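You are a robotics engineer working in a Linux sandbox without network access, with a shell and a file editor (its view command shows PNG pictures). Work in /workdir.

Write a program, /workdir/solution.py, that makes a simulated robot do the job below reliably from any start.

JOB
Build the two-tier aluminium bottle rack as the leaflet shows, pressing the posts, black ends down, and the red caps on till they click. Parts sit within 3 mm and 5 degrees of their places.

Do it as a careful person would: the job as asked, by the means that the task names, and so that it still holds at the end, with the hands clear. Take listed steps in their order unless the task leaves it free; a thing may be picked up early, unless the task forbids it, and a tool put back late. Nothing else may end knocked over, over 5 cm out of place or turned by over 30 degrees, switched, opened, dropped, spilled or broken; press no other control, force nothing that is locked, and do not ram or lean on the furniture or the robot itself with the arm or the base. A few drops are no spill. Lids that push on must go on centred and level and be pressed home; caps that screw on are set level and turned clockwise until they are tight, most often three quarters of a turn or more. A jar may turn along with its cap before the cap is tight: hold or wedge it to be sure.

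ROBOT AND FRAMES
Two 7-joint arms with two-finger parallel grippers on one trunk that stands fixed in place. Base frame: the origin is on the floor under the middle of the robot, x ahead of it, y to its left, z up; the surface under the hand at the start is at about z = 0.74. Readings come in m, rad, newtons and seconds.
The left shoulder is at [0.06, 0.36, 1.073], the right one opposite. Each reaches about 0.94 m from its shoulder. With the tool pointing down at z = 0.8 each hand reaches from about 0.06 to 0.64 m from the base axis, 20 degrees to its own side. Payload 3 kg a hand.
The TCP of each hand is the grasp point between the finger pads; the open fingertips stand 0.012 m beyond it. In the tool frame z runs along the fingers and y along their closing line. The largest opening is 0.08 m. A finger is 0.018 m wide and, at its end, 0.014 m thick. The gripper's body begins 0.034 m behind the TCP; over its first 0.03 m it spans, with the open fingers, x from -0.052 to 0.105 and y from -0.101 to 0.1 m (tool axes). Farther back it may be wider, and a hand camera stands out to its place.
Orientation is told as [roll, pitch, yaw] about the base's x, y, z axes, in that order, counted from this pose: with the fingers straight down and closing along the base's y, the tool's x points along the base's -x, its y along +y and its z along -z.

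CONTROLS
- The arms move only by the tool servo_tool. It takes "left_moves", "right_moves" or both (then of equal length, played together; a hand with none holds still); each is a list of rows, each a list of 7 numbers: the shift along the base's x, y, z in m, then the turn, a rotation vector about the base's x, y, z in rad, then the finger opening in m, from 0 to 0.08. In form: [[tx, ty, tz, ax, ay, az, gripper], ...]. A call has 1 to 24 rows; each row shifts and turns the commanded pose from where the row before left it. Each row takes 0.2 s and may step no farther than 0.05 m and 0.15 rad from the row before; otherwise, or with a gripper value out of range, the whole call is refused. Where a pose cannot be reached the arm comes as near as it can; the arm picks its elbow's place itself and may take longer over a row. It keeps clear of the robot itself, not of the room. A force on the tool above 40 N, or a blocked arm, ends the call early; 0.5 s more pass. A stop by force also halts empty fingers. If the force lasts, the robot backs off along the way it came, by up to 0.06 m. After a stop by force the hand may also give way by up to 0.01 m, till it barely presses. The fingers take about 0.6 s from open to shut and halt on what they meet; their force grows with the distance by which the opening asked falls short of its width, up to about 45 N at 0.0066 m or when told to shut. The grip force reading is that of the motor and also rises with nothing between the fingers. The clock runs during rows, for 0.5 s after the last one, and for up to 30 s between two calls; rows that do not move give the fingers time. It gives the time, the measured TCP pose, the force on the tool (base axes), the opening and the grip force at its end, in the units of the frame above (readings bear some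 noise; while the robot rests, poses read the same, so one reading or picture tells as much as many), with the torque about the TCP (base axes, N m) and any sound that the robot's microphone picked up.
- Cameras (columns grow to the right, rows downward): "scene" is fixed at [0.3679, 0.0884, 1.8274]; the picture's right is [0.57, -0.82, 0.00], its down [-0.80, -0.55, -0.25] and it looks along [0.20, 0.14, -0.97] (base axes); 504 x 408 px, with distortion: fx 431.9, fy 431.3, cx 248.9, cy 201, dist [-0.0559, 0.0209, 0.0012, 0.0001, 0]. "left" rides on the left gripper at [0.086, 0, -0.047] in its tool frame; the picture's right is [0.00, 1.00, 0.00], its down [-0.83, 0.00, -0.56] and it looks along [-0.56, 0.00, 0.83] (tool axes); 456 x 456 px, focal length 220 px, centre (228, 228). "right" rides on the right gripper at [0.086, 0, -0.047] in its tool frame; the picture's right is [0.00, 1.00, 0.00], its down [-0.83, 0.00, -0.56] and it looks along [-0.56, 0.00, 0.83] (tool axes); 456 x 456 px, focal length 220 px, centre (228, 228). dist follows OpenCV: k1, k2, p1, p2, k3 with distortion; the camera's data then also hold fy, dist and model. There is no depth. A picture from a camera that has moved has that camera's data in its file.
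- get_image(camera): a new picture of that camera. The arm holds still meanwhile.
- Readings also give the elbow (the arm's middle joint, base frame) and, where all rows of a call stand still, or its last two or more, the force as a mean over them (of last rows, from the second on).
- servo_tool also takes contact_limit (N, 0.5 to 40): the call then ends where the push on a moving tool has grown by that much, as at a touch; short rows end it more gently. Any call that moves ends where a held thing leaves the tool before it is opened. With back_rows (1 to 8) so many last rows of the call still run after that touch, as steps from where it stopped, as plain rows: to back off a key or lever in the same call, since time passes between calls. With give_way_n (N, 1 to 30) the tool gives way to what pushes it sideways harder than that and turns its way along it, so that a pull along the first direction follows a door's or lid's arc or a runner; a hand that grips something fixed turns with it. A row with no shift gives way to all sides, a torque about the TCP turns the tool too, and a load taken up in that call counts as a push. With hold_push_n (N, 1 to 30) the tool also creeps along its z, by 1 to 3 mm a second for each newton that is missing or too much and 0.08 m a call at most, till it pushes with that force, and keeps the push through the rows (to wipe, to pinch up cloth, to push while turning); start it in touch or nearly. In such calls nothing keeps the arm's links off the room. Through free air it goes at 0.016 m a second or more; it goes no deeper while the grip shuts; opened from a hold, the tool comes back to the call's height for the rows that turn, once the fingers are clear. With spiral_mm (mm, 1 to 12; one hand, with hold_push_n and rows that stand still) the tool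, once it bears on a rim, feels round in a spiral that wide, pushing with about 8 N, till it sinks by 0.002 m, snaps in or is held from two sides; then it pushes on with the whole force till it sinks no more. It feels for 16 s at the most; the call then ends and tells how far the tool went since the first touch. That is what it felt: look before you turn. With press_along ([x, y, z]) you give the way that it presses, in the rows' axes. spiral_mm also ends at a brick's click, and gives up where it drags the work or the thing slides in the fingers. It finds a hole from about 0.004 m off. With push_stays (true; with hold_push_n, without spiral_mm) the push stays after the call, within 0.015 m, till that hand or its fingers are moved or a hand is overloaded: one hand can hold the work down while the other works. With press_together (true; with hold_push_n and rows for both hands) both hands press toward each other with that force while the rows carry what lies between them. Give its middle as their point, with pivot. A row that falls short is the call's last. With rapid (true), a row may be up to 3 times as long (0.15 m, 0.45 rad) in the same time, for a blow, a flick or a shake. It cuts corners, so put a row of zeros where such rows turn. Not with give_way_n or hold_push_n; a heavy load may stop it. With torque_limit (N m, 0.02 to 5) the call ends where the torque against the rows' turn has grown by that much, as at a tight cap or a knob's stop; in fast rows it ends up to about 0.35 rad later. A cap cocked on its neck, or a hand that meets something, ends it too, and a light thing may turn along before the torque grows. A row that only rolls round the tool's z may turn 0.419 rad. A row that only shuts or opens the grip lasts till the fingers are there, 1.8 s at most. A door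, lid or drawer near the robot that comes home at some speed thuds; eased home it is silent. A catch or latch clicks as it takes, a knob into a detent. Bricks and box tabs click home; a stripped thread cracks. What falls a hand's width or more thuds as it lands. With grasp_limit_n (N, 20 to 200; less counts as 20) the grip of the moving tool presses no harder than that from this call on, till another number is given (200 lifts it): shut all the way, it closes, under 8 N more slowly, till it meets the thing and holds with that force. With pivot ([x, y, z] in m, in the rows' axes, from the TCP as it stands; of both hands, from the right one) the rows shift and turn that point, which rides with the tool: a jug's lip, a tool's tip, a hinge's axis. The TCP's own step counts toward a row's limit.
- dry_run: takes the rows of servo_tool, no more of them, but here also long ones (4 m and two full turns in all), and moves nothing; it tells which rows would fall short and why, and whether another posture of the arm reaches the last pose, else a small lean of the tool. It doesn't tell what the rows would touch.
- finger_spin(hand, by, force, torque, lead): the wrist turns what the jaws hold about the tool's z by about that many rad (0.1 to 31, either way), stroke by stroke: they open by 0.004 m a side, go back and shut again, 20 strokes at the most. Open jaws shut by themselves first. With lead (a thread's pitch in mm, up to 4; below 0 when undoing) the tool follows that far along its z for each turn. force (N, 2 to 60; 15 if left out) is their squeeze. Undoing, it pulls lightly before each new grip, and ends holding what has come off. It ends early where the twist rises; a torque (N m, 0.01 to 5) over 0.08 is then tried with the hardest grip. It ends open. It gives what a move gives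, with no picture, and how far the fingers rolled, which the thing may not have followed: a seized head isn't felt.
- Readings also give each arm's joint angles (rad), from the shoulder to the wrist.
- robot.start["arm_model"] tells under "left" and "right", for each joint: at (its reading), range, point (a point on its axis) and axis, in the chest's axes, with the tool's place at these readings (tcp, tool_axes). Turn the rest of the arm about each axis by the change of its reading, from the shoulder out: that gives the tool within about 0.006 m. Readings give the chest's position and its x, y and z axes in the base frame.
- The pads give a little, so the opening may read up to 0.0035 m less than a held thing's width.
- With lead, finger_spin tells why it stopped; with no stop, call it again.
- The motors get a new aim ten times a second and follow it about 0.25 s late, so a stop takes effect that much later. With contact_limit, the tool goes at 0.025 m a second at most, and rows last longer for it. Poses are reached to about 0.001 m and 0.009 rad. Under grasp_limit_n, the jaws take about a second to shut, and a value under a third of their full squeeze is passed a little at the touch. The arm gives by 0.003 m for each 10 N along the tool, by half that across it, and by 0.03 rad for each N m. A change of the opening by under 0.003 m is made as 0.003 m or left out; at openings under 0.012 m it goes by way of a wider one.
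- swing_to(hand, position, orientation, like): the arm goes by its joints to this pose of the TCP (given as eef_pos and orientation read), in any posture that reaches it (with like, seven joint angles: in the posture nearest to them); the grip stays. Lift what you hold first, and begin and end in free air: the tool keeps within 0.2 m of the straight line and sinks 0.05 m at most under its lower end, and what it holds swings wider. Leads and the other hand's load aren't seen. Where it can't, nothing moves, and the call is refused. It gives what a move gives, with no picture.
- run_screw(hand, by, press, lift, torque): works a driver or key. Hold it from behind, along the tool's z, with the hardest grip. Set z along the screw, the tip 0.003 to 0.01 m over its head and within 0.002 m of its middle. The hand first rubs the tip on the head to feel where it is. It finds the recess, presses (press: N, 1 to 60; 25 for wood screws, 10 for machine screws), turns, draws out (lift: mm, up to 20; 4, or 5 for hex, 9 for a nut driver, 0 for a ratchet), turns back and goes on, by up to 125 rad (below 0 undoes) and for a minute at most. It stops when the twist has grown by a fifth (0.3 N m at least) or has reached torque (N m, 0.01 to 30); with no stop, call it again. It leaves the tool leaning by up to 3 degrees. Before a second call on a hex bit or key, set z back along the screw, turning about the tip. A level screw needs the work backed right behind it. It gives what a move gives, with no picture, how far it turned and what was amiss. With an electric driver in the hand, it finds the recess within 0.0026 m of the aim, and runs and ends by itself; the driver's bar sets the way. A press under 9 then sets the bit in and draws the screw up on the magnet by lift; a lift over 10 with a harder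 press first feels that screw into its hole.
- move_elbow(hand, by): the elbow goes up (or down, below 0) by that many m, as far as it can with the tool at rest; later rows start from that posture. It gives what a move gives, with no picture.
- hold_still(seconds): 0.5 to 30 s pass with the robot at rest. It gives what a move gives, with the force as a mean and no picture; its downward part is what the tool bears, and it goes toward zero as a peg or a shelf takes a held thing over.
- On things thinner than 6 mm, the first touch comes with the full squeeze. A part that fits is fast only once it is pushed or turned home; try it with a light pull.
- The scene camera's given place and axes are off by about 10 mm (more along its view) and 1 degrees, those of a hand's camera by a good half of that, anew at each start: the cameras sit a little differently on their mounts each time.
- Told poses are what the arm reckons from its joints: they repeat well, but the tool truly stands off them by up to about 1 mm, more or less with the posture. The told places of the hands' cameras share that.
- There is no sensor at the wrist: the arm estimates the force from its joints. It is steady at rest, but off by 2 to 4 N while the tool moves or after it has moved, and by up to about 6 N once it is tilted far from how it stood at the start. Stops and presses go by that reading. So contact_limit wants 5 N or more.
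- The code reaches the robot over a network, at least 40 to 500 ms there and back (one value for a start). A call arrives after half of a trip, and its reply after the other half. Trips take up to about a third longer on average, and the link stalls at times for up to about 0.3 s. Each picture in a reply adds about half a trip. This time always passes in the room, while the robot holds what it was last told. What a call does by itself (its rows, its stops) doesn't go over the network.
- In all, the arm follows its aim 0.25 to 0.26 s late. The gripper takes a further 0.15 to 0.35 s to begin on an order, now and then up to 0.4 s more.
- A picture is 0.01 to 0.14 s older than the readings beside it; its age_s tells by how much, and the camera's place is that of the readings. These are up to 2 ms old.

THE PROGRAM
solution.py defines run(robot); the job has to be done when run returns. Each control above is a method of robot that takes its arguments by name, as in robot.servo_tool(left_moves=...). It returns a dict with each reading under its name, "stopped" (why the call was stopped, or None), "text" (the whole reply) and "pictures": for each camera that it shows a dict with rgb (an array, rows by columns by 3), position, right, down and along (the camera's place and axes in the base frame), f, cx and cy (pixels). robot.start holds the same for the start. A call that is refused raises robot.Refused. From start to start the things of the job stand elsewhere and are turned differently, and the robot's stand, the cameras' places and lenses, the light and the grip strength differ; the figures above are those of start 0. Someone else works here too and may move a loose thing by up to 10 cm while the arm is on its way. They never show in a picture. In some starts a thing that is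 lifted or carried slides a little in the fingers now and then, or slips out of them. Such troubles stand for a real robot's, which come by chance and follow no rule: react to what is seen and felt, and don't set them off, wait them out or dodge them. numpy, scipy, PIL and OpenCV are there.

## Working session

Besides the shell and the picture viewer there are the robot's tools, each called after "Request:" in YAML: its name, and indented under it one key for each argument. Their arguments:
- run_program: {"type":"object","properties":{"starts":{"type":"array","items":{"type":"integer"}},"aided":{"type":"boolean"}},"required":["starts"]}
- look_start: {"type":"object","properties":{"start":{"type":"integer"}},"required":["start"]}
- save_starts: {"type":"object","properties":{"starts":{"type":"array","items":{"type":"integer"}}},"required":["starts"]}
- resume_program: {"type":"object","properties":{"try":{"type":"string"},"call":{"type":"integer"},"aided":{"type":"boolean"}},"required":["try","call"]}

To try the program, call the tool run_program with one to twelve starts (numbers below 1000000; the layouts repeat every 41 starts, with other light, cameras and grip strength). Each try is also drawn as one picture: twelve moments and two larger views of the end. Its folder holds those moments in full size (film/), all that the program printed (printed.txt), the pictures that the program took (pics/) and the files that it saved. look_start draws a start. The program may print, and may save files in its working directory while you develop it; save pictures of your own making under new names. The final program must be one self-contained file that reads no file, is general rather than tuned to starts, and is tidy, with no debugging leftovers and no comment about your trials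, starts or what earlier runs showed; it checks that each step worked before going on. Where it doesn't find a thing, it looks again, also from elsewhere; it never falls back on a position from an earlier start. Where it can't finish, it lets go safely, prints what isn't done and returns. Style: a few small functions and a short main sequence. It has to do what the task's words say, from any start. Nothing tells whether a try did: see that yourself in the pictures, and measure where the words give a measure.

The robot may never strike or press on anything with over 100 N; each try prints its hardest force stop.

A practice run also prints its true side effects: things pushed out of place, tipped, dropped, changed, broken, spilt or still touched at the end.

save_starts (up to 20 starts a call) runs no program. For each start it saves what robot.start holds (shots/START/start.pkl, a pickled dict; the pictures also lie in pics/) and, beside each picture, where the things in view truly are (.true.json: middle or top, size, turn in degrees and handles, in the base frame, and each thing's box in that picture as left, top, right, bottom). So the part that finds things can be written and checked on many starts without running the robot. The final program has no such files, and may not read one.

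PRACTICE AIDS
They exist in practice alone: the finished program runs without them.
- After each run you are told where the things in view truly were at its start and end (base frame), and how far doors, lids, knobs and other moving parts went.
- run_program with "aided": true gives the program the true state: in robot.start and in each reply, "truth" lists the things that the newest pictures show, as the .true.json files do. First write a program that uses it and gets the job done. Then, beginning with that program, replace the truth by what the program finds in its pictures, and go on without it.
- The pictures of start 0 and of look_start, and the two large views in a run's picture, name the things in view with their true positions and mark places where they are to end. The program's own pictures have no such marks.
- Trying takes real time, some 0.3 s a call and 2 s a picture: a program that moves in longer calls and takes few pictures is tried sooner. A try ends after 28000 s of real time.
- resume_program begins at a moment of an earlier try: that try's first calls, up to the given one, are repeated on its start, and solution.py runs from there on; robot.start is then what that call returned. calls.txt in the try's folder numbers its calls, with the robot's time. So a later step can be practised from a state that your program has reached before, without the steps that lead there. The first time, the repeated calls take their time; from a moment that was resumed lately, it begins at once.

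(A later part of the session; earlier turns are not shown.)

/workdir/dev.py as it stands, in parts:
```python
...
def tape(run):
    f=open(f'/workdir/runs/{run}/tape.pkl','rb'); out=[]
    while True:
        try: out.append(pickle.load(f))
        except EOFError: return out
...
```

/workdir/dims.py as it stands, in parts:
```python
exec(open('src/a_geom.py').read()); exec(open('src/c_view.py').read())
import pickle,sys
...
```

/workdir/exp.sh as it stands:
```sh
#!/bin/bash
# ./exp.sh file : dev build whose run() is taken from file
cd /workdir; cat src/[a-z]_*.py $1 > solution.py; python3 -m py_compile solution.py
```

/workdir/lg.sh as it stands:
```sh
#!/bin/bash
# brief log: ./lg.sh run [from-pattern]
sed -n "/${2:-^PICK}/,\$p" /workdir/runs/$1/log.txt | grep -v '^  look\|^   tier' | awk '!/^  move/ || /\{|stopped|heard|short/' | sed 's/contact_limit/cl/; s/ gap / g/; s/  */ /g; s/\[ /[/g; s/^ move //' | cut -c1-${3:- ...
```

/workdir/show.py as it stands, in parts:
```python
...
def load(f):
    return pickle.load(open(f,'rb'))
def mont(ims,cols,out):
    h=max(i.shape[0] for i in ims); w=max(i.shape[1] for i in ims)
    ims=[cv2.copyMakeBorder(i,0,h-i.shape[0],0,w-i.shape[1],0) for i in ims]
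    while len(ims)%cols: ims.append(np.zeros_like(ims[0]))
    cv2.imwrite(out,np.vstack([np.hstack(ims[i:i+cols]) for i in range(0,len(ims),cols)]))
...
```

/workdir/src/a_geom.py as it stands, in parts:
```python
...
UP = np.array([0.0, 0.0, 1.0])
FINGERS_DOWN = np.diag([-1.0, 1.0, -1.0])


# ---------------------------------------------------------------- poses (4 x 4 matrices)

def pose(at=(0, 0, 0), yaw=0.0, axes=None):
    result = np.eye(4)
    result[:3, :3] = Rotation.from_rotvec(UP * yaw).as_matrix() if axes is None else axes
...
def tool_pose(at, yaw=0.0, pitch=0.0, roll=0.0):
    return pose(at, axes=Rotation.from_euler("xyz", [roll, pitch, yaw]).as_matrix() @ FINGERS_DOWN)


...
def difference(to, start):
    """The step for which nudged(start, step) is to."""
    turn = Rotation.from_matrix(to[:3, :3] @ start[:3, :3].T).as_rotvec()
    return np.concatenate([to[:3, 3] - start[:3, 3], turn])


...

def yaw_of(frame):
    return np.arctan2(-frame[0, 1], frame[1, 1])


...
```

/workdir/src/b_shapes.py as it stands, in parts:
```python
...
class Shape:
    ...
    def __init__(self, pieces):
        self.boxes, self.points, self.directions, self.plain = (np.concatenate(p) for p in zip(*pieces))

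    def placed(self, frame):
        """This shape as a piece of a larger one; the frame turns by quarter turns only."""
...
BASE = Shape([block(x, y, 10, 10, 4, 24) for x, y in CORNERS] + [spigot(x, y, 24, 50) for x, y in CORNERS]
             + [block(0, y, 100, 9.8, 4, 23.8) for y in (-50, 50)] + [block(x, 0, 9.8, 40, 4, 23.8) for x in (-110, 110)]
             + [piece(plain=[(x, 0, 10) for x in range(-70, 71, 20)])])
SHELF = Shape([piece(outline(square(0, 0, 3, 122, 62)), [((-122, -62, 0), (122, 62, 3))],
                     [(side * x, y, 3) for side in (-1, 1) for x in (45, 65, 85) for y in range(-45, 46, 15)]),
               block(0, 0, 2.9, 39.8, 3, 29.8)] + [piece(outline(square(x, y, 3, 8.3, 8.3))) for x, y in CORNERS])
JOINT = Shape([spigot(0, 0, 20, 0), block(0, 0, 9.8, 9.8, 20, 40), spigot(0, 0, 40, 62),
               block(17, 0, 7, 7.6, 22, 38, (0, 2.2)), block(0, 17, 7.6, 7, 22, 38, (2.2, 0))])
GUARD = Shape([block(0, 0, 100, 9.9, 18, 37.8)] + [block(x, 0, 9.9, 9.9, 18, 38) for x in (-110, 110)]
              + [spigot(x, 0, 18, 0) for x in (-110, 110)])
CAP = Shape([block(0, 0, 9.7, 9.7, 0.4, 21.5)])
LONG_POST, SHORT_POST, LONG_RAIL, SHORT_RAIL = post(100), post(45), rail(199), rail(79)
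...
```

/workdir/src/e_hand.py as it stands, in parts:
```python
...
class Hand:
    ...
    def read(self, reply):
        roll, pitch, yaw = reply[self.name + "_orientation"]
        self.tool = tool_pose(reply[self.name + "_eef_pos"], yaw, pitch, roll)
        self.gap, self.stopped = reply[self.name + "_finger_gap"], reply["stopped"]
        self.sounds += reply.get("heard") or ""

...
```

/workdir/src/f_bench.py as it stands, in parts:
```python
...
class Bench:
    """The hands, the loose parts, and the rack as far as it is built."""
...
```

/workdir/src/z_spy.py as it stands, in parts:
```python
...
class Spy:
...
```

```bash
cd /workdir && cat src/h_work.py src/z_spy.py dev.py show.py
```

```text
# ---------------------------------------------------------------- taking and fitting a part

QUARTERS, HALVES = np.arange(4) * np.pi / 2, np.arange(2) * np.pi

Kind = namedtuple("Kind", "name width grips turns entry clicks")
KINDS = {  # grips: TCP place (mm) and hand yaws; turns: that leave the part the same; entry: its way in (mm)
    BASE: Kind("base frame", 20, [((x, y, 17), HALVES) for x in (0, -30, 30) for y in (-50, 50)], HALVES, 0, False),
    SHELF: Kind("shelf", 6, [((0, y, 20), HALVES + np.pi / 2) for y in (0, -20, 20)], HALVES, 26, False),
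    LONG_POST: Kind("long post", 20, [((0, 0, z), QUARTERS) for z in (82, 90)], QUARTERS, 22, True),
    SHORT_POST: Kind("short post", 20, [((0, 0, 35), QUARTERS)], QUARTERS, 18, True),
    CAP: Kind("red cap", 20, [((0, 0, z), QUARTERS) for z in (16, 22)], QUARTERS, 18, True),
    JOINT: Kind("corner joint", 15, [((0, 0, 54), QUARTERS)], [0.0], 20, False),
    SHORT_RAIL: Kind("short rail", 20, [((0, 0, z), HALVES) for z in (15.5, 22)], HALVES, 20, False),
    LONG_RAIL: Kind("long rail", 20, [((x, 0, z), [yaw]) for z in (15.5, 22.5) for x, yaw in ((-25, 0), (25, np.pi))], HALVES, 20, False),
    GUARD: Kind("guard rail", 20, [((-30, 0, 30), [0.0]), ((30, 0, 30), [np.pi])], HALVES, 18, False),
}

Plan = namedtuple("Plan", "cost hand grasp turn opening")


def plan_grasp(bench, part, goal, hands):
    """The plainest grasp (tool pose in the part's frame) that has reach and room at the part and at its goal."""
    kind, plans = KINDS[part.shape], []
    obstacles = bench.obstacles(without=part)
    grips = [(rank, np.array(at) * MM, yaw) for rank, (at, yaws) in enumerate(kind.grips) for yaw in yaws]
    for hand, (rank, at, yaw), pitch, turn in itertools.product(hands, grips, (0, -0.1, -0.2, -0.3, -0.4, 0.1, 0.2, 0.3),
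                                                                kind.turns):
        grasp = tool_pose(at, yaw, pitch)
        start, end = part.frame @ grasp, goal @ pose(yaw=turn) @ grasp
        if all(hand.reaches(raised(tool, lift)) for tool in (start, end) for lift in (0, 0.06)):
            cost = (10 * abs(pitch) + 0.2 * rank + 0.3 * abs(wrapped(yaw_of(start))) + 0.3 * abs(wrapped(yaw_of(end)))
                    + 0.2 * abs(hand.wrist_turn(start)[0]) + 0.2 * abs(hand.wrist_turn(end)[0]) + 1.5 * (hand.side > 0))
            plans.append(Plan(cost, hand, grasp, turn, 0))
    for plan, play in itertools.product(sorted(plans, key=lambda plan: plan.cost), (14, 9)):
        opening = (kind.width + play) * MM
        if all(fits(frame @ plan.grasp, opening, obstacles) for frame in (part.frame, goal @ pose(yaw=plan.turn))):
            return plan._replace(opening=opening)
    raise Trouble(f"no way to take the {kind.name}")


STANDING = [leeway(0.002, 0.0005, 0.003, 0.02), leeway(0.007, 0.0005, 0.003, 0.06), leeway(0.006, 0.001, 0.1, 0.1)]
LEANING = [leeway(0.002, 0.003, 0.03, 0.02), leeway(0.007, 0.004, 0.06, 0.05)]
BUILT = [leeway(0.002, 0.001, 0.002, 0.012), leeway(0.006, 0.001, 0.002, 0.05)]
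HELD = [np.array([across, 0.001, down, 0.006, swing, 0.008])
        for across, down, swing in ((0.003, 0.0003, 0.012), (0.003, 0.002, 0.05), (0.007, 0.005, 0.15))]


def relocate(bench, part, view, spreads):
    """Updates the part's pose from the view; tells whether it was seen about where it was."""
    others = bench.things(without=part)
    support, frame = follow(part.shape, part.frame, view, spreads, others)
    log("relocate", KINDS[part.shape].name if part.shape in KINDS else "rack", round(support, 2), fmt(frame), np.round(difference(frame, part.frame) * 1000, 1))  #dev
    bench.robot.overlay(view, [(part.shape, frame)], others)  #dev
    bench.robot.note("relocate", view=view, kind=KINDS[part.shape].name if part.shape in KINDS else "rack", frame=frame, others=others)  #dev
    if support > 0.45:
        part.frame = frame
    return support > 0.45


def check_hold(bench, hand, view):
    """Updates how the part sits in the fingers."""
    if hand.gap < (KINDS[hand.part.shape].width - 3) * MM:
        raise Lost("dropped")
    part, axes = hand.part, hand.tool[:3, :3]
    others = bench.things(without=part)
    pivot = pose(hand.in_hand[:3, :3].T @ hand.in_hand[:3, 3])
    shape, frame = Shape([part.shape.placed(pivot)]), part.frame @ inverse(pivot)
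    support, found = follow(shape, frame, view, HELD, others, axes)
    log("hold", round(support, 2), np.round(np.kron(np.eye(2), axes.T) @ difference(found, frame) * 1000, 1))  #dev
    bench.robot.overlay(view, [(shape, found)], others)  #dev
    bench.robot.note("hold", view=view, kind=KINDS[part.shape].name, frame=found @ pivot, others=others)  #dev
    hand.in_hand = inverse(hand.tool) @ found @ pivot
    return support


def pick(bench, part, goal):
    """Takes the part up; gives the hand and the turn in which the part is to go to its goal."""
    kind = KINDS[part.shape]
    for _ in range(3):
        plan = plan_grasp(bench, part, goal, bench.hands)
        hand, before = plan.hand, part.frame
        log("PICK", kind.name, hand.name, fmt(plan.grasp), plan.turn, plan.opening)  #dev
        take_turn(bench, hand)
        hand.opening = plan.opening
        travel(bench, hand, raised(part.frame @ plan.grasp, 0.045))
        if not relocate(bench, part, hand.look(), LEANING if part.shape is SHELF else STANDING):
            raise Lost("moved")
        if gaps(part.frame @ plan.grasp, before @ plan.grasp)[0] < 0.004:
            break
    hand.move(raised(part.frame @ plan.grasp, 0.03))
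    hand.move(part.frame @ plan.grasp, step=0.005, contact_limit=8)
    hand.grip(0)
    bench.loose.remove(part)
    hand.part, hand.in_hand = part, inverse(hand.tool) @ part.frame
    check_hold(bench, hand, hand.look())  #dev
    hand.move(raised(hand.aim, 0.025), step=0.008)
    check_hold(bench, hand, hand.look())
    return hand, plan.turn


def release(bench, hand):
    part, hand.part = hand.part, None
    part.frame = hand.tool @ hand.in_hand
    hand.grip((KINDS[part.shape].width + 12) * MM)
    hand.move(raised(hand.aim, 0.05), step=0.015)


def push(hand, seat, force):
    """Straight down towards the seated pose till the force is met; gives the way that is left."""
    hand.move(raised(seat, -(3 + 0.4 * force) * MM), step=0.002 if force < 10 else 0.001, contact_limit=force)
    log("LEFT TO GO", np.round(difference(hand.tool, seat) * 1000, 1))  #dev
    return difference(hand.tool, seat)[2]


def fit(bench, part, place):
    """Puts the part in its place, given in the rack's frame."""
    kind = KINDS[part.shape]
    hand, turn = pick(bench, part, bench.rack.frame @ place)
    place = place @ pose(yaw=turn)

    def tool_for(height):
        return raised(bench.rack.frame @ place, height) @ inverse(hand.in_hand)

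    def sight(tool, rack=True):
        travel(bench, hand, tool) if gaps(tool, hand.tool)[0] > 0.05 else hand.move(tool)
        view = hand.look()
        check_hold(bench, hand, view)
        if rack and not relocate(bench, bench.rack, view, BUILT):
            raise Lost("rack")

    sight(tool_for(0.14) @ pose((-0.07, 0, 0)) if part.shape is SHELF else tool_for((kind.entry + 40) * MM))
    hand.sounds = ""
    for attempt in range(4):
        sight(tool_for((kind.entry + 8) * MM), part.shape is not SHELF)
        hand.move(tool_for((kind.entry + 3) * MM), rest=1)
        left = push(hand, tool_for(0), 8)
        if left > 1.5 * MM:
            left = push(hand, tool_for(0), 14)
        if left > kind.entry * MM / 2 and attempt:
            hand.move(hand.aim, rest=2, hold_push_n=12, spiral_mm=3 + attempt, press_along=[0, 0, -1])
            hand.aim = hand.tool
            left = difference(hand.tool, tool_for(0))[2]
        if kind.clicks and left < 6 * MM and "snap" not in hand.sounds:
            left = push(hand, tool_for(0), 30)
        if "snap" in hand.sounds if kind.clicks else left < 2.5 * MM:
            break
        hand.move(raised(hand.aim, kind.entry * MM + 0.008 - left), step=0.005)
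    else:
        raise Trouble("not seated")
    bench.robot.note("seated", tool=hand.tool, goal=bench.rack.frame @ place, in_hand=hand.in_hand, kind=kind.name)  #dev
    release(bench, hand)
    part.frame = bench.rack.frame @ place
    view = hand.look()
    bench.loose.append(part)
    relocate(bench, bench.rack, view, BUILT)
    relocate(bench, part, view, [leeway(0.001, 0.001, 0.02, 0.02)])
    bench.loose.remove(part)
    log("PLACED", kind.name, np.round(difference(part.frame, bench.rack.frame @ place) * 1000, 1))  #dev
    bench.add_to_rack(part.shape, place)


def build_place(bench):
    """Before the tray and to its left, which leaves room to take the rails, and within the right arm's reach."""
    shoulder, (x, y) = bench.right.shoulder, bench.rim.frame[:2, 3]
    y = min(y + 0.2, shoulder[1] + 0.545)
    x = min(x - 0.32, shoulder[0] - 0.05 + np.sqrt(0.755 ** 2 - (y + 0.11 - shoulder[1]) ** 2))
    return pose((x, y, TABLE), -np.pi / 2)


def bring_base(bench):
    """Sets the base frame down where both hands reach it, and finds its front."""
    base = next(part for part in bench.loose if part.shape is BASE)
    goal = build_place(bench)
    hand, turn = pick(bench, base, goal)
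    goal = goal @ pose(yaw=turn)
    travel(bench, hand, raised(goal, 0.01) @ inverse(hand.in_hand))
    hand.move(raised(goal, -0.003) @ inverse(hand.in_hand), step=0.002, contact_limit=8)
    release(bench, hand)
    bench.rack = base
    bench.add_to_rack(BASE, np.eye(4))
    for _ in range(2):
        travel(bench, hand, hand.looking_at(apply(base.frame, [0, -0.04, 0.02]), 0.2, yaw_of(base.frame) + np.pi / 2, 0))
        view = hand.look()
        relocate(bench, base, view, BUILT)
        face = np.array([[(x, -60, z) for z in range(9, 20)] for x in range(-72, 72)]) * MM
        colours = view.sample(view.rgb, view.project(apply(base.frame, face))[0])
        red = np.percentile((colours[..., 0] / (colours[..., 1] + 5)).reshape(3, -1), 80, axis=1)
        log("red", red)  #dev
        if red[1] > 1.15 * max(red[0], red[2]):
            return
        base.frame = base.frame @ pose(yaw=np.pi)
    raise Trouble("the base frame's FRONT label was not found")


def leaflet():
    """The steps after the first: each a list of (shape, place in the base frame's axes)."""
    def at(shape, x, y, z, quarters=0):
        return shape, pose(np.array([x, y, z]) * MM, quarters * np.pi / 2)

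    return [[at(SHELF, 0, 0, 24)],
            [at(LONG_POST, x, y, 28) for x, y in CORNERS],
            [at(JOINT, x, y, 108, quarters) for quarters, (x, y) in enumerate(CORNERS)],
            [at(SHORT_RAIL, x, 0, 128, 1) for x in (-110, 110)] + [at(LONG_RAIL, 0, y, 128) for y in (-50, 50)],
            [at(SHELF, 0, 0, 148)],
            [at(CAP, x, -50, 152) for x in (-110, 110)] + [at(SHORT_POST, x, 50, 152) for x in (-110, 110)],
            [at(GUARD, 0, 50, 179)]]


def run(robot):
    robot = Spy(robot)  #dev
    bench = Bench(robot)
    survey(bench)
    bring_base(bench)
    for step in leaflet():
        for shape, place in sorted(step, key=lambda item: (KINDS[item[0]].name, -(bench.rack.frame @ item[1])[0, 3])):
            part = min((part for part in bench.loose if part.shape is shape), key=lambda part: part.frame[0, 3])
            fit(bench, part, place)
    for hand in bench.hands:
        park(bench, hand)


import pickle, time, os
LOG = open("log.txt", "w")
def log(*a):
    print(*a, file=LOG, flush=True)
def fmt(T): return f"{np.round(T[:3,3]*1000,1)} yaw {np.degrees(yaw_of(T)):.1f} tilt {np.degrees(np.arccos(min(1,abs(T[2,2])))):.1f}"
np.set_printoptions(linewidth=200, suppress=True)
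class Spy:
    def __init__(s, robot):
        s.r = robot; s.start = robot.start; s.Refused = robot.Refused; s.n = 0; s.last = robot.start; s.k = 0; s.im = None
        s.notes = open("notes.pkl", "wb")
        s.tape = open("tape.pkl", "wb"); pickle.dump(("start", {}, robot.start), s.tape)
    def __getattr__(s, name):
        def call(**kw):
            r = getattr(s.r, name)(**kw); s.n += 1; s.last = r
            pickle.dump((name, kw, r), s.tape); s.tape.flush()
            return r
        return call
    def extra(s, h):
        t = [l for l in s.last["text"].split("\n") if not l.startswith(("left", "right", "chest", "clock", "stops so far"))]
        t = ["TOUCH" if "changed by as much" in l else l[:230] for l in t]
        return f"#{s.n} t={s.last['clock']} F={s.last[h + '_ft_force']} " + " | ".join(t)
    def note(s, what, view=None, others=(), **kw):
        if view is not None:
            kw.update(camera=view.camera, others=[(KINDS[sh].name if sh in KINDS else "rack", T) for sh, T in others])
        pickle.dump((what, s.n, kw), s.notes); s.notes.flush()
    def keep(s, picture, hand):
        s.im = None; log(f"  look #{s.n} {hand.name}")
    def overlay(s, v, items, others):
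        if s.im is None:
            s.im = cv2.resize(np.clip(255 * (v.rgb[:, :, ::-1] / 255) ** 0.7, 0, 255).astype(np.uint8), None, fx=2, fy=2, interpolation=cv2.INTER_CUBIC); s.k = 0
        for sh, T in items:
            P = apply(T, sh.points); ok = v.shows(P, items + list(others))
            for u, w in (v.project(P[ok])[0] + 0.5) * 2 - 0.5:
                cv2.circle(s.im, (int(round(u)), int(round(w))), 0, [(0, 255, 0), (255, 0, 255), (0, 255, 255)][s.k % 3], -1)
        s.k += 1
        cv2.imwrite(f"o{s.n:03d}.jpg", s.im, [1, 93, cv2.IMWRITE_JPEG_SAMPLING_FACTOR, cv2.IMWRITE_JPEG_SAMPLING_FACTOR_444])

_run = run
def run(robot):
    global BENCH
    try:
        _run(robot)
    except Exception:
        b = BENCH
        log("EXC", __import__("traceback").format_exc()[-300:])
        for h in b.hands:
            if h.aim[0, 3] > 0.3 and abs(h.aim[1, 3]) < 0.75 and gaps(h.aim, tool_pose((0.28, h.side * 0.62, TABLE + 0.27)))[0] > 0.03:
                h.look(); h.move(pose(UP * (1.04 - h.aim[2, 3])) @ h.aim); h.look(); park(b, h)
        b.robot.get_image(camera="scene")
        raise
_init = Bench.__init__
def _i(s, r):
    global BENCH
    BENCH = s; _init(s, r)
Bench.__init__ = _i
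import glob,pickle,sys,time,json
for f in sorted(glob.glob('/workdir/src/[a-y]_*.py')): exec(compile(open(f).read(),f,'exec'))
from show import mont
np.set_printoptions(linewidth=200,suppress=True,precision=2)
def loadv(f,mount=np.eye(4)):
    p,t,P,R,g=pickle.load(open(f,'rb')); return View(p,pose(P,axes=R),g,mount)
def draw(v,items,sc=2,gamma=0.7):
    im=cv2.resize(np.clip(255*(v.rgb[:,:,::-1]/255)**gamma,0,255).astype(np.uint8),None,fx=sc,fy=sc,interpolation=cv2.INTER_CUBIC)
    for k,(s,T) in enumerate(items):
        P=apply(T,s.points); ok=v.shows(P,items); px=(v.project(P[ok])[0]+0.5)*sc-0.5
        for u,w in px: cv2.circle(im,(int(round(u)),int(round(w))),1 if sc>2.5 else 0,[(0,255,0),(0,255,255),(255,0,255)][k%3],-1)
    return im[::-1,::-1].copy()
def truth(i):
    T={}
    for f in glob.glob(f'/workdir/shots/{i}/pics/*.true.json'):
        for t in json.load(open(f))['things']: T[(t['name'],tuple(t['centre']))]=t
    return lambda n:[t for k,t in sorted(T.items()) if k[0]==n]
def fmt(T): return f"{np.round(T[:3,3]*1000,1)} yaw {np.degrees(yaw_of(T)):.1f} tilt {np.degrees(np.arccos(min(1,abs(T[2,2])))):.1f}"
def tape(run):
    f=open(f'/workdir/runs/{run}/tape.pkl','rb'); out=[]
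    while True:
        try: out.append(pickle.load(f))
        except EOFError: return out
def tview(tp,n,mount):
    name,kw,r=tp[n]; h=kw['camera']
    pic=r['pictures'][h]
    while h+'_orientation' not in r: n-=1; r=tp[n][2]
    ro,pi,ya=r[h+'_orientation']
    return View(pic,tool_pose(r[h+'_eef_pos'],ya,pi,ro),r[h+'_finger_gap'],mount)
def mnt(*v): return nudged(np.eye(4),np.array(v)*1e-3)
def log(*a): print(*a)
def notes(run):
    f=open(f'/workdir/runs/{run}/notes.pkl','rb'); out=[]
    while True:
        try: out.append(pickle.load(f))
        except EOFError: return out
def nview(tp,n,camera):
    v=tview(tp,n,np.eye(4)); v.camera=camera; return v
BYNAME={k.name:s for s,k in KINDS.items()}
import sys,pickle,cv2,numpy as np
def load(f):
    return pickle.load(open(f,'rb'))
def mont(ims,cols,out):
    h=max(i.shape[0] for i in ims); w=max(i.shape[1] for i in ims)
    ims=[cv2.copyMakeBorder(i,0,h-i.shape[0],0,w-i.shape[1],0) for i in ims]
    while len(ims)%cols: ims.append(np.zeros_like(ims[0]))
    cv2.imwrite(out,np.vstack([np.hstack(ims[i:i+cols]) for i in range(0,len(ims),cols)]))
if __name__=='__main__':
    out,cols,sc=sys.argv[1],int(sys.argv[2]),float(sys.argv[3])
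    ims=[]
    for f in sys.argv[4:]:
        im=load(f)[0]['rgb'][:,:,::-1] if f.endswith('pkl') else cv2.imread(f)
        if im.shape[0]==im.shape[1]: im=im[::-1,::-1]
        ims.append(cv2.resize(np.ascontiguousarray(im),None,fx=sc,fy=sc,interpolation=cv2.INTER_CUBIC))
    mont(ims,cols,out)
```

```bash
cd /workdir && ls runs/ | tail -30; ls runs/011_start6 | head -20; ls shots/0 shots/0/pics; python3 -c "
import json
d=json.load(open('shots/0/pics/000_scene.true.json'))
print(d.keys())
for t in d['things']: print(t)
"
```

```text
002_start1
004_start0
005_start0
006_start0
007_start11
007_start13
007_start20
007_start24
007_start26
007_start29
007_start31
007_start33
007_start35
007_start8
008_start0
009_start0
010_start0
011_start1
011_start2
011_start3
011_start4
011_start6
011_start7
012_start1
calls.txt
film
film.png
log.txt
notes.pkl
o039.jpg
o043.jpg
o045.jpg
o055.jpg
o058.jpg
o063.jpg
o067.jpg
o069.jpg
o072.jpg
o075.jpg
o080.jpg
o084.jpg
o088.jpg
o090.jpg
o094.jpg
shots/0:
pics
start.pkl

shots/0/pics:
000_left.json
000_left.png
000_left.true.json
000_right.json
000_right.png
000_right.true.json
000_scene.json
000_scene.png
000_scene.true.json
dict_keys(['time_s', 'things'])
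{'name': 'rack base frame', 'centre': [0.676, 0.233, 0.765], 'size': [0.24, 0.12, 0.05], 'yaw': -18.0, 'tilt': 0, 'foot_top_z': [0.74, 0.79], 'box': [268, 120, 322, 194]}
{'name': 'rack shelf', 'centre': [0.491, 0.553, 0.767], 'size': [0.244, 0.124, 0.03], 'yaw': -76.0, 'tilt': 8, 'foot_top_z': [0.74, 0.795], 'box': [80, 121, 173, 194]}
{'name': 'rack shelf', 'centre': [0.729, 0.573, 0.773], 'size': [0.244, 0.124, 0.03], 'yaw': -92.0, 'tilt': 0, 'foot_top_z': [0.758, 0.788], 'box': [128, 45, 217, 115]}
{'name': 'corner joint', 'centre': [0.646, 0.017, 0.775], 'size': [0.034, 0.034, 0.062], 'yaw': -83.0, 'tilt': 0, 'foot_top_z': [0.744, 0.806], 'box': [328, 212, 344, 230]}
{'name': 'corner joint', 'centre': [0.654, -0.045, 0.775], 'size': [0.034, 0.034, 0.062], 'yaw': -83.0, 'tilt': 0, 'foot_top_z': [0.744, 0.806], 'box': [350, 223, 367, 241]}
{'name': 'corner joint', 'centre': [0.662, -0.106, 0.775], 'size': [0.034, 0.034, 0.062], 'yaw': -83.0, 'tilt': 0, 'foot_top_z': [0.744, 0.806], 'box': [373, 234, 390, 252]}
{'name': 'corner joint', 'centre': [0.67, -0.168, 0.775], 'size': [0.034, 0.034, 0.062], 'yaw': -83.0, 'tilt': 0, 'foot_top_z': [0.744, 0.806], 'box': [396, 246, 414, 264]}
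{'name': 'long rail', 'centre': [0.556, -0.065, 0.754], 'size': [0.199, 0.02, 0.02], 'yaw': -83.0, 'tilt': 0, 'foot_top_z': [0.744, 0.764], 'box': [306, 249, 385, 294]}
{'name': 'short rail', 'centre': [0.595, 0.0, 0.754], 'size': [0.079, 0.02, 0.02], 'yaw': -83.0, 'tilt': 0, 'foot_top_z': [0.744, 0.764], 'box': [314, 232, 348, 254]}
{'name': 'long rail', 'centre': [0.509, -0.071, 0.754], 'size': [0.199, 0.02, 0.02], 'yaw': -83.0, 'tilt': 0, 'foot_top_z': [0.744, 0.764], 'box': [299, 266, 377, 311]}
{'name': 'short rail', 'centre': [0.61, -0.119, 0.754], 'size': [0.079, 0.02, 0.02], 'yaw': -83.0, 'tilt': 0, 'foot_top_z': [0.744, 0.764], 'box': [358, 254, 393, 276]}
{'name': 'back guard rail', 'centre': [0.704, -0.069, 0.763], 'size': [0.24, 0.02, 0.038], 'yaw': -83.0, 'tilt': 0, 'foot_top_z': [0.744, 0.782], 'box': [333, 196, 426, 247]}
{'name': 'long post', 'centre': [0.742, 0.05, 0.794], 'size': [0.02, 0.02, 0.1], 'yaw': -83.0, 'tilt': 0, 'foot_top_z': [0.744, 0.844], 'box': [338, 170, 357, 191]}
{'name': 'long post', 'centre': [0.747, 0.005, 0.794], 'size': [0.02, 0.02, 0.1], 'yaw': -83.0, 'tilt': 0, 'foot_top_z': [0.744, 0.844], 'box': [355, 178, 375, 199]}
{'name': 'long post', 'centre': [0.753, -0.04, 0.794], 'size': [0.02, 0.02, 0.1], 'yaw': -83.0, 'tilt': 0, 'foot_top_z': [0.744, 0.844], 'box': [371, 186, 393, 206]}
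{'name': 'long post', 'centre': [0.759, -0.084, 0.794], 'size': [0.02, 0.02, 0.1], 'yaw': -83.0, 'tilt': 0, 'foot_top_z': [0.744, 0.844], 'box': [386, 194, 410, 214]}
```

View /workdir/start0/pics/000_scene.png

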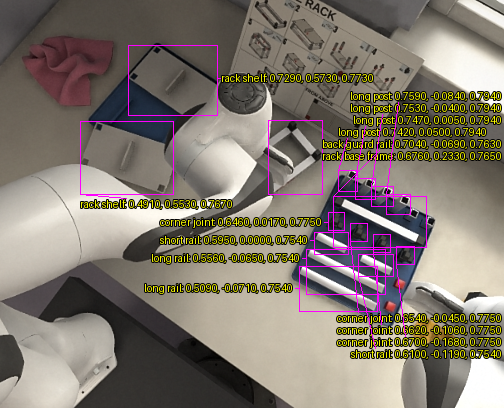

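```bash
cd /workdir && cat > t1.py <<'E'
from dev import *
for run in ['011_start6','011_start7']:
    tp=tape(run); print(run)
    last={}
    for n,(name,kw,r) in enumerate(tp):
        if name!='servo_tool': continue
        h='left' if 'left_moves' in kw else 'right'
        q=np.array(r[h+'_joint angles'])
        if h not in last or abs(q[2]-last[h][2])>0.35:
            print(n,h,np.array(r[h+'_eef_pos']),q, 'out of reach' in r['text']); last[h]=q
print(tp[0][2]['arm_model']['right'])
E
python3 t1.py | cut -c1-900
```

```text
011_start6
1 left [0.28 0.62 1.01] [-0.41 -0.64 -0.47  2.78 -0.33  0.97 -0.6 ] False
2 right [ 0.64 -0.1   1.04] [0.26 0.45 0.17 1.5  0.02 1.43 0.41] False
17 right [ 0.28 -0.62  1.01] [-0.41 -0.64 -0.47  2.78 -0.33  0.97 -0.61] False
18 left [0.59 0.22 1.04] [0.11 0.17 0.14 1.89 0.04 1.32 0.24] False
32 left [0.49 0.52 1.04] [-0.04 -0.1  -0.28  2.22 -0.1   1.26 -0.27] False
37 right [0.54 0.17 0.84] [ 0.59  0.82  0.31  1.49 -0.29  0.87  1.58] False
47 right [0.43 0.13 0.81] [ 0.26  0.76  0.7   1.91 -0.72  0.74 -0.2 ] False
59 right [ 0.29 -0.56  1.  ] [-2.72  1.38  2.07  2.8  -1.04  1.55 -0.12] False
81 left [0.28 0.62 1.01] [ 0.26 -1.15 -1.05  2.71 -0.94  1.38 -0.12] False
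82 right [0.74 0.05 0.87] [ 0.03  1.39  1.22  0.89 -1.12  1.36 -0.87] False
135 right [0.34 0.02 0.97] [-0.74  0.58  1.72  2.41 -0.73  0.98  1.47] False
138 right [0.33 0.02 0.88] [-0.45  0.56  1.33  2.44 -0.87  0.76  1.55] False
146 right [ 0.76 -0.08  0.9 ] [-0.2   1.09  0.95  1.21 -0.87  1.25  0.6 ] False
178 right [0.44 0.02 0.96] [-0.58  1.04  1.59  2.14 -1.1   1.32 -1.64] False
189 right [ 0.65 -0.04  0.84] [-0.38  1.12  1.12  1.66 -1.11  1.13 -0.63] False
218 right [0.33 0.02 0.99] [-0.74  0.7   1.76  2.39 -0.81  1.08 -0.04] False
228 right [ 0.66 -0.16  0.94] [-0.59  0.72  1.06  1.82 -0.72  1.05  0.62] False
248 right [ 0.51 -0.1   0.94] [-0.87  0.83  1.49  2.23 -0.97  1.09 -0.54] False
251 right [ 0.51 -0.1   0.8 ] [-0.63  0.96  1.11  2.2  -1.24  0.89 -0.41] False
257 right [ 0.51 -0.1   0.95] [-0.89  0.81  1.52  2.22 -0.94  1.11 -0.55] False
269 right [ 0.56 -0.09  0.8 ] [-0.56  0.97  1.08  2.06 -1.16  0.92 -0.52] False
272 right [ 0.53 -0.1   0.94] [-0.84  0.79  1.44  2.18 -0.92  1.05 -0.62] False
277 right [ 0.53 -0.09  0.8 ] [-0.59  0.93  1.09  2.15 -1.16  0.86 -0.49] False
285 right [ 0.53 -0.09  0.95] [-0.81  0.77  1.44  2.17 -0.89  1.06 -0.62] False
298 right [ 0.59 -0.    0.8 ] [-0.25  1.03  0.97  1.76 -1.04  0.97 -0.53] False
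307 right [0.39 0.02 0.95] [-0.54  0.28  1.41  2.36 -0.39  0.78  1.13] False
317 right [0.38 0.02 0.91] [-0.2   0.19  1.05  2.46 -0.74  0.53  1.47] False
333 right [0.38 0.24 0.95] [ 0.5   0.65  0.7   1.63 -0.48  1.03  1.35] False
344 right [ 0.28 -0.62  1.01] [-1.12 -0.59  0.26  2.79  0.18  0.93 -1.01] False
345 left [0.74 0.57 0.83] [ 2.11 -1.16 -2.11  1.47 -1.07  1.11  0.21] False
354 left [0.46 0.13 1.05] [ 1.77 -0.61 -1.13  2.37 -0.61  1.14  1.  ] False
365 right [ 0.55 -0.2   0.81] [-0.43  0.5   0.68  2.32 -0.67  0.52  0.64] False
373 right [ 0.54 -0.2   0.96] [-0.75  0.08  1.07  2.33 -0.1   0.77  0.24] False
385 right [ 0.6  -0.19  0.81] [-0.42  0.64  0.7   2.1  -0.7   0.65  0.62] False
416 right [0.33 0.02 0.99] [-1.12  0.25  2.07  2.44 -0.29  0.83  1.16] False
427 right [ 0.77 -0.17  0.97] [-0.29  0.88  0.83  1.28 -0.64  1.25  0.41] False
459 right [0.33 0.1  1.01] [-0.39  0.5   1.53  2.15 -0.59  1.06 -0.12] False
468 right [ 0.28 -0.62  1.01] [-2.68  1.47  2.03  2.67 -1.11  1.69  0.04] False
011_start7
1 left [0.28 0.62 1.01] [-0.4  -0.64 -0.49  2.78 -0.34  0.97 -0.6 ] False
2 right [ 0.64 -0.1   1.04] [0.3  0.44 0.12 1.5  0.04 1.44 0.4 ] False
12 right [ 0.28 -0.62  1.01] [-0.56 -0.61 -0.32  2.79 -0.22  0.94 -0.69] False
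13 left [0.59 0.22 1.04] [0.12 0.18 0.13 1.88 0.04 1.33 0.23] False
27 left [0.49 0.52 1.04] [-0.08 -0.1  -0.24  2.22 -0.1   1.25 -0.28] False
41 left [0.44 0.19 0.81] [ 0.12  0.21  0.27  2.66 -0.19  0.29 -1.  ] False
52 left [0.51 0.49 0.82] [ 0.08  0.27 -0.32  2.56  0.12  0.25 -1.75] False
82 left [0.78 0.1  0.95] [ 0.33  0.84  0.04  1.12 -0.03  1.18 -1.22] False
115 left [0.28 0.62 1.01] [-0.18 -0.72 -0.7   2.77 -0.52  1.04 -0.46] False
117 right [0.78 0.01 0.88] [ 0.34  1.09  0.2   0.89  0.01  1.09 -1.16] False
171 right [0.46 0.08 0.96] [ 0.25  0.31  0.61  2.02 -0.22  0.89 -1.93] False
182 right [0.67 0.02 0.84] [ 0.37  0.83  0.24  1.44 -0.23  0.9  -0.9 ] False
323 right [ 0.28 -0.62  1.01] [ 0.22 -1.1  -1.03  2.72 -0.9   1.33 -0.15] False
334 left [0.46 0.19 1.05] [ 0.67 -0.33 -0.25  2.47 -0.09  0.99  0.49] False
344 left [0.28 0.62 1.01] [-0.03 -0.83 -0.84  2.75 -0.65  1.12 -0.35] False
345 right [ 0.55 -0.12  0.81] [ 2.62 -0.74 -2.2   2.16 -0.96  0.73  1.08] False
354 right [ 0.55 -0.12  0.96] [ 2.28 -0.63 -1.75  2.16 -0.75  1.01  0.96] False
368 right [ 0.61 -0.12  0.8 ] [ 2.58 -1.02 -2.1   1.93 -1.14  0.94  1.06] False
375 right [0.52 0.09 0.97] [ 2.86 -1.23 -1.6   1.72 -1.25  1.49  1.41] True
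414 right [ 0.28 -0.62  1.01] [ 0.41 -1.41 -1.1   2.69 -1.09  1.62  0.01] False
{'at': [0.30229, 0.27489, 0.09913, 1.65527, -0.0288, 1.213, 0.40806], 'range': [[-2.86234, 2.86234], [-1.72788, 1.72788], [-2.86234, 2.86234], [0.10472, 3.03687], [-2.86234, 2.86234], [-0.57596, 3.12414], [-3.64774, 2.07694]], 'point': [[0.06, -0.36, 0.0], [0.06, -0.36, 0.0], [0.1419, -0.3345, 0.3041], [0.2149, -0.3032, 0.2819], [0.5725, -0.1513, 0.2246], [0.5725, -0.1513, 0.2246], [0.6533, -0.1164, 0.1176]], 'axis': [[0.0, 0.0, 1.0], [-0.2977, 0.9547, 0.0], [0.2591, 0.0808, 0.9625], [-0.3871, 0.9216, 0.0269], [0.8599, 0.3714, -0.3503], [-0.3966, 0.918, -0.0001], [-0.0001, -0.0002, -1.0]], 'slides': [False, False, False, False, False, False, False], 'tcp': [0.6533, -0.1164, 0.0176], 'tool_axes': [[-1.0, 0.0002, 0.0001], [0.0002, 1.0, -0.0002], [-0.0001, -0.0002, -1.0]]}
```

```bash
cd /workdir && cat > e2.py <<'E'

def run(robot):
    robot = Spy(robot)
    bench = Bench(robot)
    h = bench.right
    def dry(*goals):
        track = [h.aim, *goals]
        rows = [[*map(float, difference(b, a)), 0.03] for a, b in zip(track, track[1:])]
        try:
            r = robot.dry_run(right_moves=rows)
            print({k: v for k, v in r.items() if k != 'text' and not k.startswith(('left', 'right', 'chest'))}, r['text'][:500])
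        except robot.Refused as e:
            print('refused', e)
    dry(tool_pose((0.6, -0.2, 0.8)))
    dry(tool_pose((0.6, -0.2, 0.8)), tool_pose((0.95, -0.2, 0.8)), tool_pose((0.6, -0.2, 0.8)))
    dry(tool_pose((0.35, -0.3, 0.8), 0, -1.2))
    dry(tool_pose((0.5, -0.3, 0.9), 1.5), tool_pose((0.5, -0.3, 0.9), 3.0), tool_pose((0.5, -0.3, 0.9), 4.5))
E
./exp.sh e2.py
```

```text
(no output)
```

Request:
run_program:
  starts: [1]

```text
start 1: the program ran to its end; ended at 1 s after 4 calls; force stops 0; side effects: none; picture: runs/013_start1/film.png
truly, at the start (base frame, m): rack base frame middle [0.691, 0.21, 0.765], turned -170.0 degrees; rack shelf middle [0.56, 0.477, 0.768], turned 157.0 degrees; rack shelf middle [0.792, 0.492, 0.773], turned -89.0 degrees; corner joint middle [0.723, -0.021, 0.775], turned -93.0 degrees; corner joint middle [0.72, -0.083, 0.775], turned -93.0 degrees; corner joint middle [0.716, -0.145, 0.775], turned -93.0 degrees; corner joint middle [0.713, -0.207, 0.775], turned -93.0 degrees; long rail middle [0.619, -0.086, 0.754], turned -93.0 degrees; short rail middle [0.669, -0.029, 0.754], turned -93.0 degrees; long rail middle [0.572, -0.083, 0.754], turned -93.0 degrees; short rail middle [0.663, -0.148, 0.754], turned -93.0 degrees; back guard rail middle [0.765, -0.116, 0.763], turned -93.0 degrees; long post middle [0.823, -0.006, 0.794], turned -93.0 degrees; long post middle [0.82, -0.051, 0.794], turned -93.0 degrees; long post middle [0.818, -0.096, 0.794], turned -93.0 degrees; long post middle [0.816, -0.141, 0.794], turned -93.0 degrees
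truly, at the end (base frame, m): rack base frame middle [0.691, 0.21, 0.765], turned -170.0 degrees; rack shelf middle [0.56, 0.477, 0.768], turned 157.0 degrees; rack shelf middle [0.792, 0.492, 0.773], turned -89.0 degrees; corner joint middle [0.723, -0.021, 0.775], turned -93.0 degrees; corner joint middle [0.72, -0.083, 0.775], turned -93.0 degrees; corner joint middle [0.716, -0.145, 0.775], turned -93.0 degrees; corner joint middle [0.713, -0.207, 0.775], turned -93.0 degrees; long rail middle [0.619, -0.086, 0.754], turned -93.0 degrees; short rail middle [0.669, -0.029, 0.754], turned -93.0 degrees; long rail middle [0.572, -0.083, 0.754], turned -93.0 degrees; short rail middle [0.663, -0.148, 0.754], turned -93.0 degrees; back guard rail middle [0.765, -0.116, 0.763], turned -93.0 degrees; long post middle [0.823, -0.006, 0.794], turned -93.0 degrees; long post middle [0.82, -0.051, 0.794], turned -93.0 degrees; long post middle [0.818, -0.096, 0.794], turned -93.0 degrees; long post middle [0.816, -0.141, 0.794], turned -93.0 degrees
{'stopped': None, 'every row is in reach': '', 'pictures': {}} every row is in reach
{'stopped': None, 'pictures': {}} right hand would fall short: row 2, 3 (row 2: the arm is stretched; short by 0.102 m and 0.0 rad; another posture of the arm reaches the last pose)
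{'stopped': None, 'pictures': {}} right hand would fall short: row 1 (row 1: the arm would meet the robot's body; short by 0.052 m and 0.192 rad; no clear posture reaches the last pose from here; it does with the tool turned by [-0.087, 0.0, -0.244] rad about the base axes)
{'stopped': None, 'every row is in reach': '', 'pictures': {}} every row is in reach
```

```bash
cd /workdir && ./lg.sh 011_start6 'PICK long post' 210 | head -42; grep -n "PLACED" runs/011_start6/log.txt | cut -c1-110
```

```text
PICK long post right [0. 0. 82.] yaw 180.0 tilt 5.7 1.5707963267948966 0.034
relocate long post 0.75 [740.2 49.9 744. ] yaw -82.3 tilt 0.0 [-0.1 -0.3 0.1 0.2 0.1 -5.7]
right [739.9 49.4 825.2] yaw 97.8 tilt 5.9 err [-0.4 -0.5 -0.8 3.4 -2.8 0.7] g0.0349 {'cl': 8} #86 t=160.8 F=[0.8, -1.6, -0.7] 
hold 0.82 [-0.2 -0.5 0. -0.4 -1.2 1.2]
hold 0.82 [0. 0. -0.1 -1.9 -1.7 2.6]
hold 0.88 [-2.2 0.2 -0.1 -1.4 2. 0.3]
relocate rack 0.73 [385.8 129.7 740.2] yaw 90.5 tilt 0.1 [0.2 -0.6 0.1 0.5 -1.6 -0.2]
hold 0.9 [-0. -0. -0. 0.7 0.1 -0.1]
relocate rack 0.68 [385.8 129.6 740. ] yaw 90.5 tilt 0.2 [0.1 -0.1 -0.3 0.3 -1.7 0.5]
right [433.9 21.4 850.4] yaw 0.6 tilt 6.1 err [0.5 0.8 7.7 -4.1 -0.3 -2.3] g0.0194 {'cl': 8} #98 t=178.5 F=[1.0, -0.7, 1.0] TOUCH
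LEFT TO GO [0.5 0.8 1.5 -4.1 -0.3 -2.3]
right [433.5 21. 849.2] yaw 0.5 tilt 6.3 err [0.1 0.4 8.9 -2.1 -3.3 -4.1] g0.0194 {'cl': 14} #99 t=180.8 F=[1.7, -2.8, -0.9] heard: snap | TOUCH
LEFT TO GO [0.1 0.4 0.3 -2.1 -3.3 -4.1]
relocate rack 0.73 [385.8 129.4 740.1] yaw 90.3 tilt 0.3 [-0. -0.2 0.2 0.7 -1.5 -3.7]
relocate long post 0.9 [436.4 20.4 768.3] yaw -179.6 tilt 0.1 [-0.4 0.3 0.1 0.1 2.5 -2.6]
PLACED long post [0.1 0.7 -0.1 -0.6 4. 1.1]
PICK long post right [0. 0. 82.] yaw 180.0 tilt 0.0 1.5707963267948966 0.034
relocate long post 0.82 [746.5 5.2 744. ] yaw -82.1 tilt 0.0 [-0.1 -0.5 0.1 0.2 -0.4 -2.2]
right [746. 5.3 825.8] yaw 98.3 tilt 0.4 err [-0.5 0.1 -0.2 -7.2 1.2 6.5] g0.0346 {'cl': 8} #107 t=193.1 F=[0.4, -0.5, -1.0] 
hold 0.76 [-1.1 -0.9 -0. -0.9 0.1 0.4]
hold 0.78 [1. -0.1 0.1 -4.3 -9.1 2.4]
hold 0.9 [-1.4 0.2 -0.1 -0.8 3.7 -1.7]
relocate rack 0.81 [385.8 129.8 740.5] yaw 90.3 tilt 0.3 [-0. 0.3 0.3 -0.8 -0.8 -0.6]
hold 0.83 [-0. 0.2 0. 1.2 -1.6 -1.8]
relocate rack 0.76 [385.9 129.6 740.4] yaw 90.3 tilt 0.4 [0.1 -0.1 -0.1 -0.8 -1.3 -0.1]
right [433.5 240.5 851.4] yaw 0.2 tilt 0.2 err [0.8 -0. 7. 0.5 1.3 -0.3] g0.0194 {'cl': 8} #119 t=210.8 F=[0.5, -0.7, 0.2] TOUCH
LEFT TO GO [0.8 -0. 0.8 0.5 1.3 -0.3]
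right [432.6 240.7 848.1] yaw 0.2 tilt 0.2 err [-0.1 0.2 12.5 4.5 -3.7 -0.3] g0.0194 {'cl': 30} #120 t=214.6 F=[0.2, -3.9, 22.8] heard: snap
LEFT TO GO [-0.1 0.2 -2.5 4.5 -3.7 -0.3]
relocate rack 0.78 [386. 129.9 740.2] yaw 90.3 tilt 0.5 [0.1 0.2 -0.2 -0.8 -0.9 1.3]
relocate long post 0.85 [435.3 240.5 768.2] yaw -179.9 tilt 0.1 [0.1 0.6 -0.4 1.3 5.8 -3.1]
PLACED long post [0.1 0.3 -0.2 2.1 6.8 -4.4]
PICK long post right [0. 0. 82.] yaw 180.0 tilt 0.0 1.5707963267948966 0.034
relocate long post 0.87 [752.8 -39.3 744.2] yaw -82.1 tilt 0.0 [-0.2 -0.4 0.2 0.1 0.1 -2.6]
right [752.8 -38.5 826.4] yaw 97.8 tilt 0.2 err [0. 0.8 0.2 4.1 0.3 -2.2] g0.0346 {'cl': 8} #129 t=228.0 F=[-0.1, -1.9, -0.3] 
hold 0.77 [-0.8 -1.1 -0. -0.5 -3.9 0.8]
hold 0.8 [0.1 -0. -0.1 0.6 -1. 1. ]
hold 0.88 [-2.1 0.6 -0.1 4. 2.1 0.1]
relocate rack 0.83 [386.3 129.8 740.1] yaw 90.4 tilt 0.4 [0.3 -0.1 -0.1 2. 1.8 0.8]
hold 0.87 [0.1 -0.1 -0.1 0.2 1. 0.6]
relocate rack 0.76 [386.6 130.2 739.6] yaw 90.5 tilt 0.4 [0.3 0.4 -0.5 1.7 0.1 2.1]
right [334.8 20. 851.8] yaw 0.8 tilt 0.7 err [-0.1 0.2 8.9 2.9 -0.4 5.1] g0.0194 {'cl': 8} #141 t=245.5 F=[0.2, -0.5, 0.1] TOUCH
161:PLACED shelf [ 0.3 -0.5  0.7  0.   0.7  1.9]
218:PLACED long post [ 0.1  0.7 -0.1 -0.6  4.   1.1]
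274:PLACED long post [ 0.1  0.3 -0.2  2.1  6.8 -4.4]
331:PLACED long post [-0.1  0.3 -0.3  0.6 10.6 -5. ]
387:PLACED long post [-0.3  0.   0.6  0.8 -3.7  3.3]
442:PLACED corner joint [-0.   0.1 -0.2  0.2  1.8  4.9]
496:PLACED corner joint [ 0.  -0.3 -0.4  4.7 -4.   4.2]
550:PLACED corner joint [-0.1  0.1 -0.2  3.   0.1  1. ]
604:PLACED corner joint [ 0.3 -0.1  0.2  1.6 -5.6  3.1]
658:PLACED long rail [ 0.4  0.6 -0.2 -6.8 -1.4 -2.3]
730:PLACED long rail [-0.   0.3 -0.8  1.7  1.4  0.1]
799:PLACED short rail [ 0.5 -0.4 -0.8 -1.3  3.8 -3.3]
854:PLACED short rail [-0.1 -0.2 -0.7 -4.  10.9  5.3]
905:PLACED shelf [ 0.3 -0.6  0.7 -3.6  4.9  1. ]
960:PLACED red cap [  0.2   0.    0.  -13.6  16.    0.1]
1017:PLACED red cap [ 0.5  0.6 -0.6 -9.   1.9  3.2]
1075:PLACED short post [ 0.   0.1 -0.  -0.4  0.6 -0. ]
1131:PLACED short post [ 0.  -0.2 -0.3  1.7 -4.5  1.3]
1185:PLACED guard rail [-0.3 -0.1 -1.6  3.7  5.2 -0.5]
```

```bash
cd /workdir && cp -r src src_v1 && python3 - <<'E'
import re
s=open('src/a_geom.py').read()
s=s.replace('''FINGERS_DOWN = np.diag([-1.0, 1.0, -1.0])
''','''FINGERS_DOWN = np.diag([-1.0, 1.0, -1.0])
TABLE = 0.74


class Trouble(Exception):
    """A step went wrong."""
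''')
s=s.replace('''def yaw_of(frame):''','''def lean_of(frame):
    """The angle between the frame's z and the upright, whichever way it points."""
    return np.arccos(min(1.0, abs(frame[2, 2])))


def yaw_of(frame):''')
open('src/a_geom.py','w').write(s)
s=open('src/b_shapes.py').read()
s=s.replace('''(np.concatenate(p) for p in zip(*pieces))
''','''(np.concatenate(p) for p in zip(*pieces))
        self.middle = (self.points.min(0) + self.points.max(0)) / 2
''')
s+='''
X, Y, Z = np.eye(3)
QUARTERS, HALVES = np.arange(4) * np.pi / 2, np.arange(2) * np.pi

# grips: place (mm) and closing line, the best first; turns: those that leave the part the same; entry: its way in (mm)
Kind = namedtuple("Kind", "name width grips turns entry clicks")
KINDS = {
    BASE: Kind("base frame", 20, [((x, y, 17), Y) for x in (0, -30, 30) for y in (-50, 50)], HALVES, 0, False),
    SHELF: Kind("shelf", 6, [((0, y, 20), X) for y in (0, -15, 15, -30, 30)], HALVES, 26, False),
    LONG_POST: Kind("long post", 20, [((0, 0, z), way) for z in (82, 55) for way in (X, Y)], QUARTERS, 22, True),
    SHORT_POST: Kind("short post", 20, [((0, 0, 32), way) for way in (X, Y)], QUARTERS, 18, True),
    CAP: Kind("red cap", 20, [((0, 0, 11), way) for way in (X, Y)], QUARTERS, 18, True),
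    JOINT: Kind("corner joint", 15, [((0, 0, 54), way) for way in (X, Y)], [0.0], 20, False),
    SHORT_RAIL: Kind("short rail", 20, [((x, 0, 10), way) for x in (0, -25, 25) for way in (Y, Z)], HALVES, 20, False),
    LONG_RAIL: Kind("long rail", 20, [((x, 0, 10), way) for x in (-25, 25, -55, 55, -85, 85) for way in (Y, Z)],
                    HALVES, 20, False),
    GUARD: Kind("guard rail", 20, [((x, 0, 29), way) for x in (-30, 30, -60, 60, -88, 88) for way in (Y, Z)],
                HALVES, 18, False),
}
'''
open('src/b_shapes.py','w').write(s)
E
cat > t2.py <<'E'
import glob,cv2,numpy as np
from show import mont
ims=[cv2.resize(cv2.imread(f'shots/{i}/pics/000_scene.png'),None,fx=0.75,fy=0.75,interpolation=cv2.INTER_AREA) for i in (2,5,8,11,14,17,20,23,26,29,31,35)]
mont(ims,4,'m.jpg')
E
python3 t2.py
```

```text
(no output)
```

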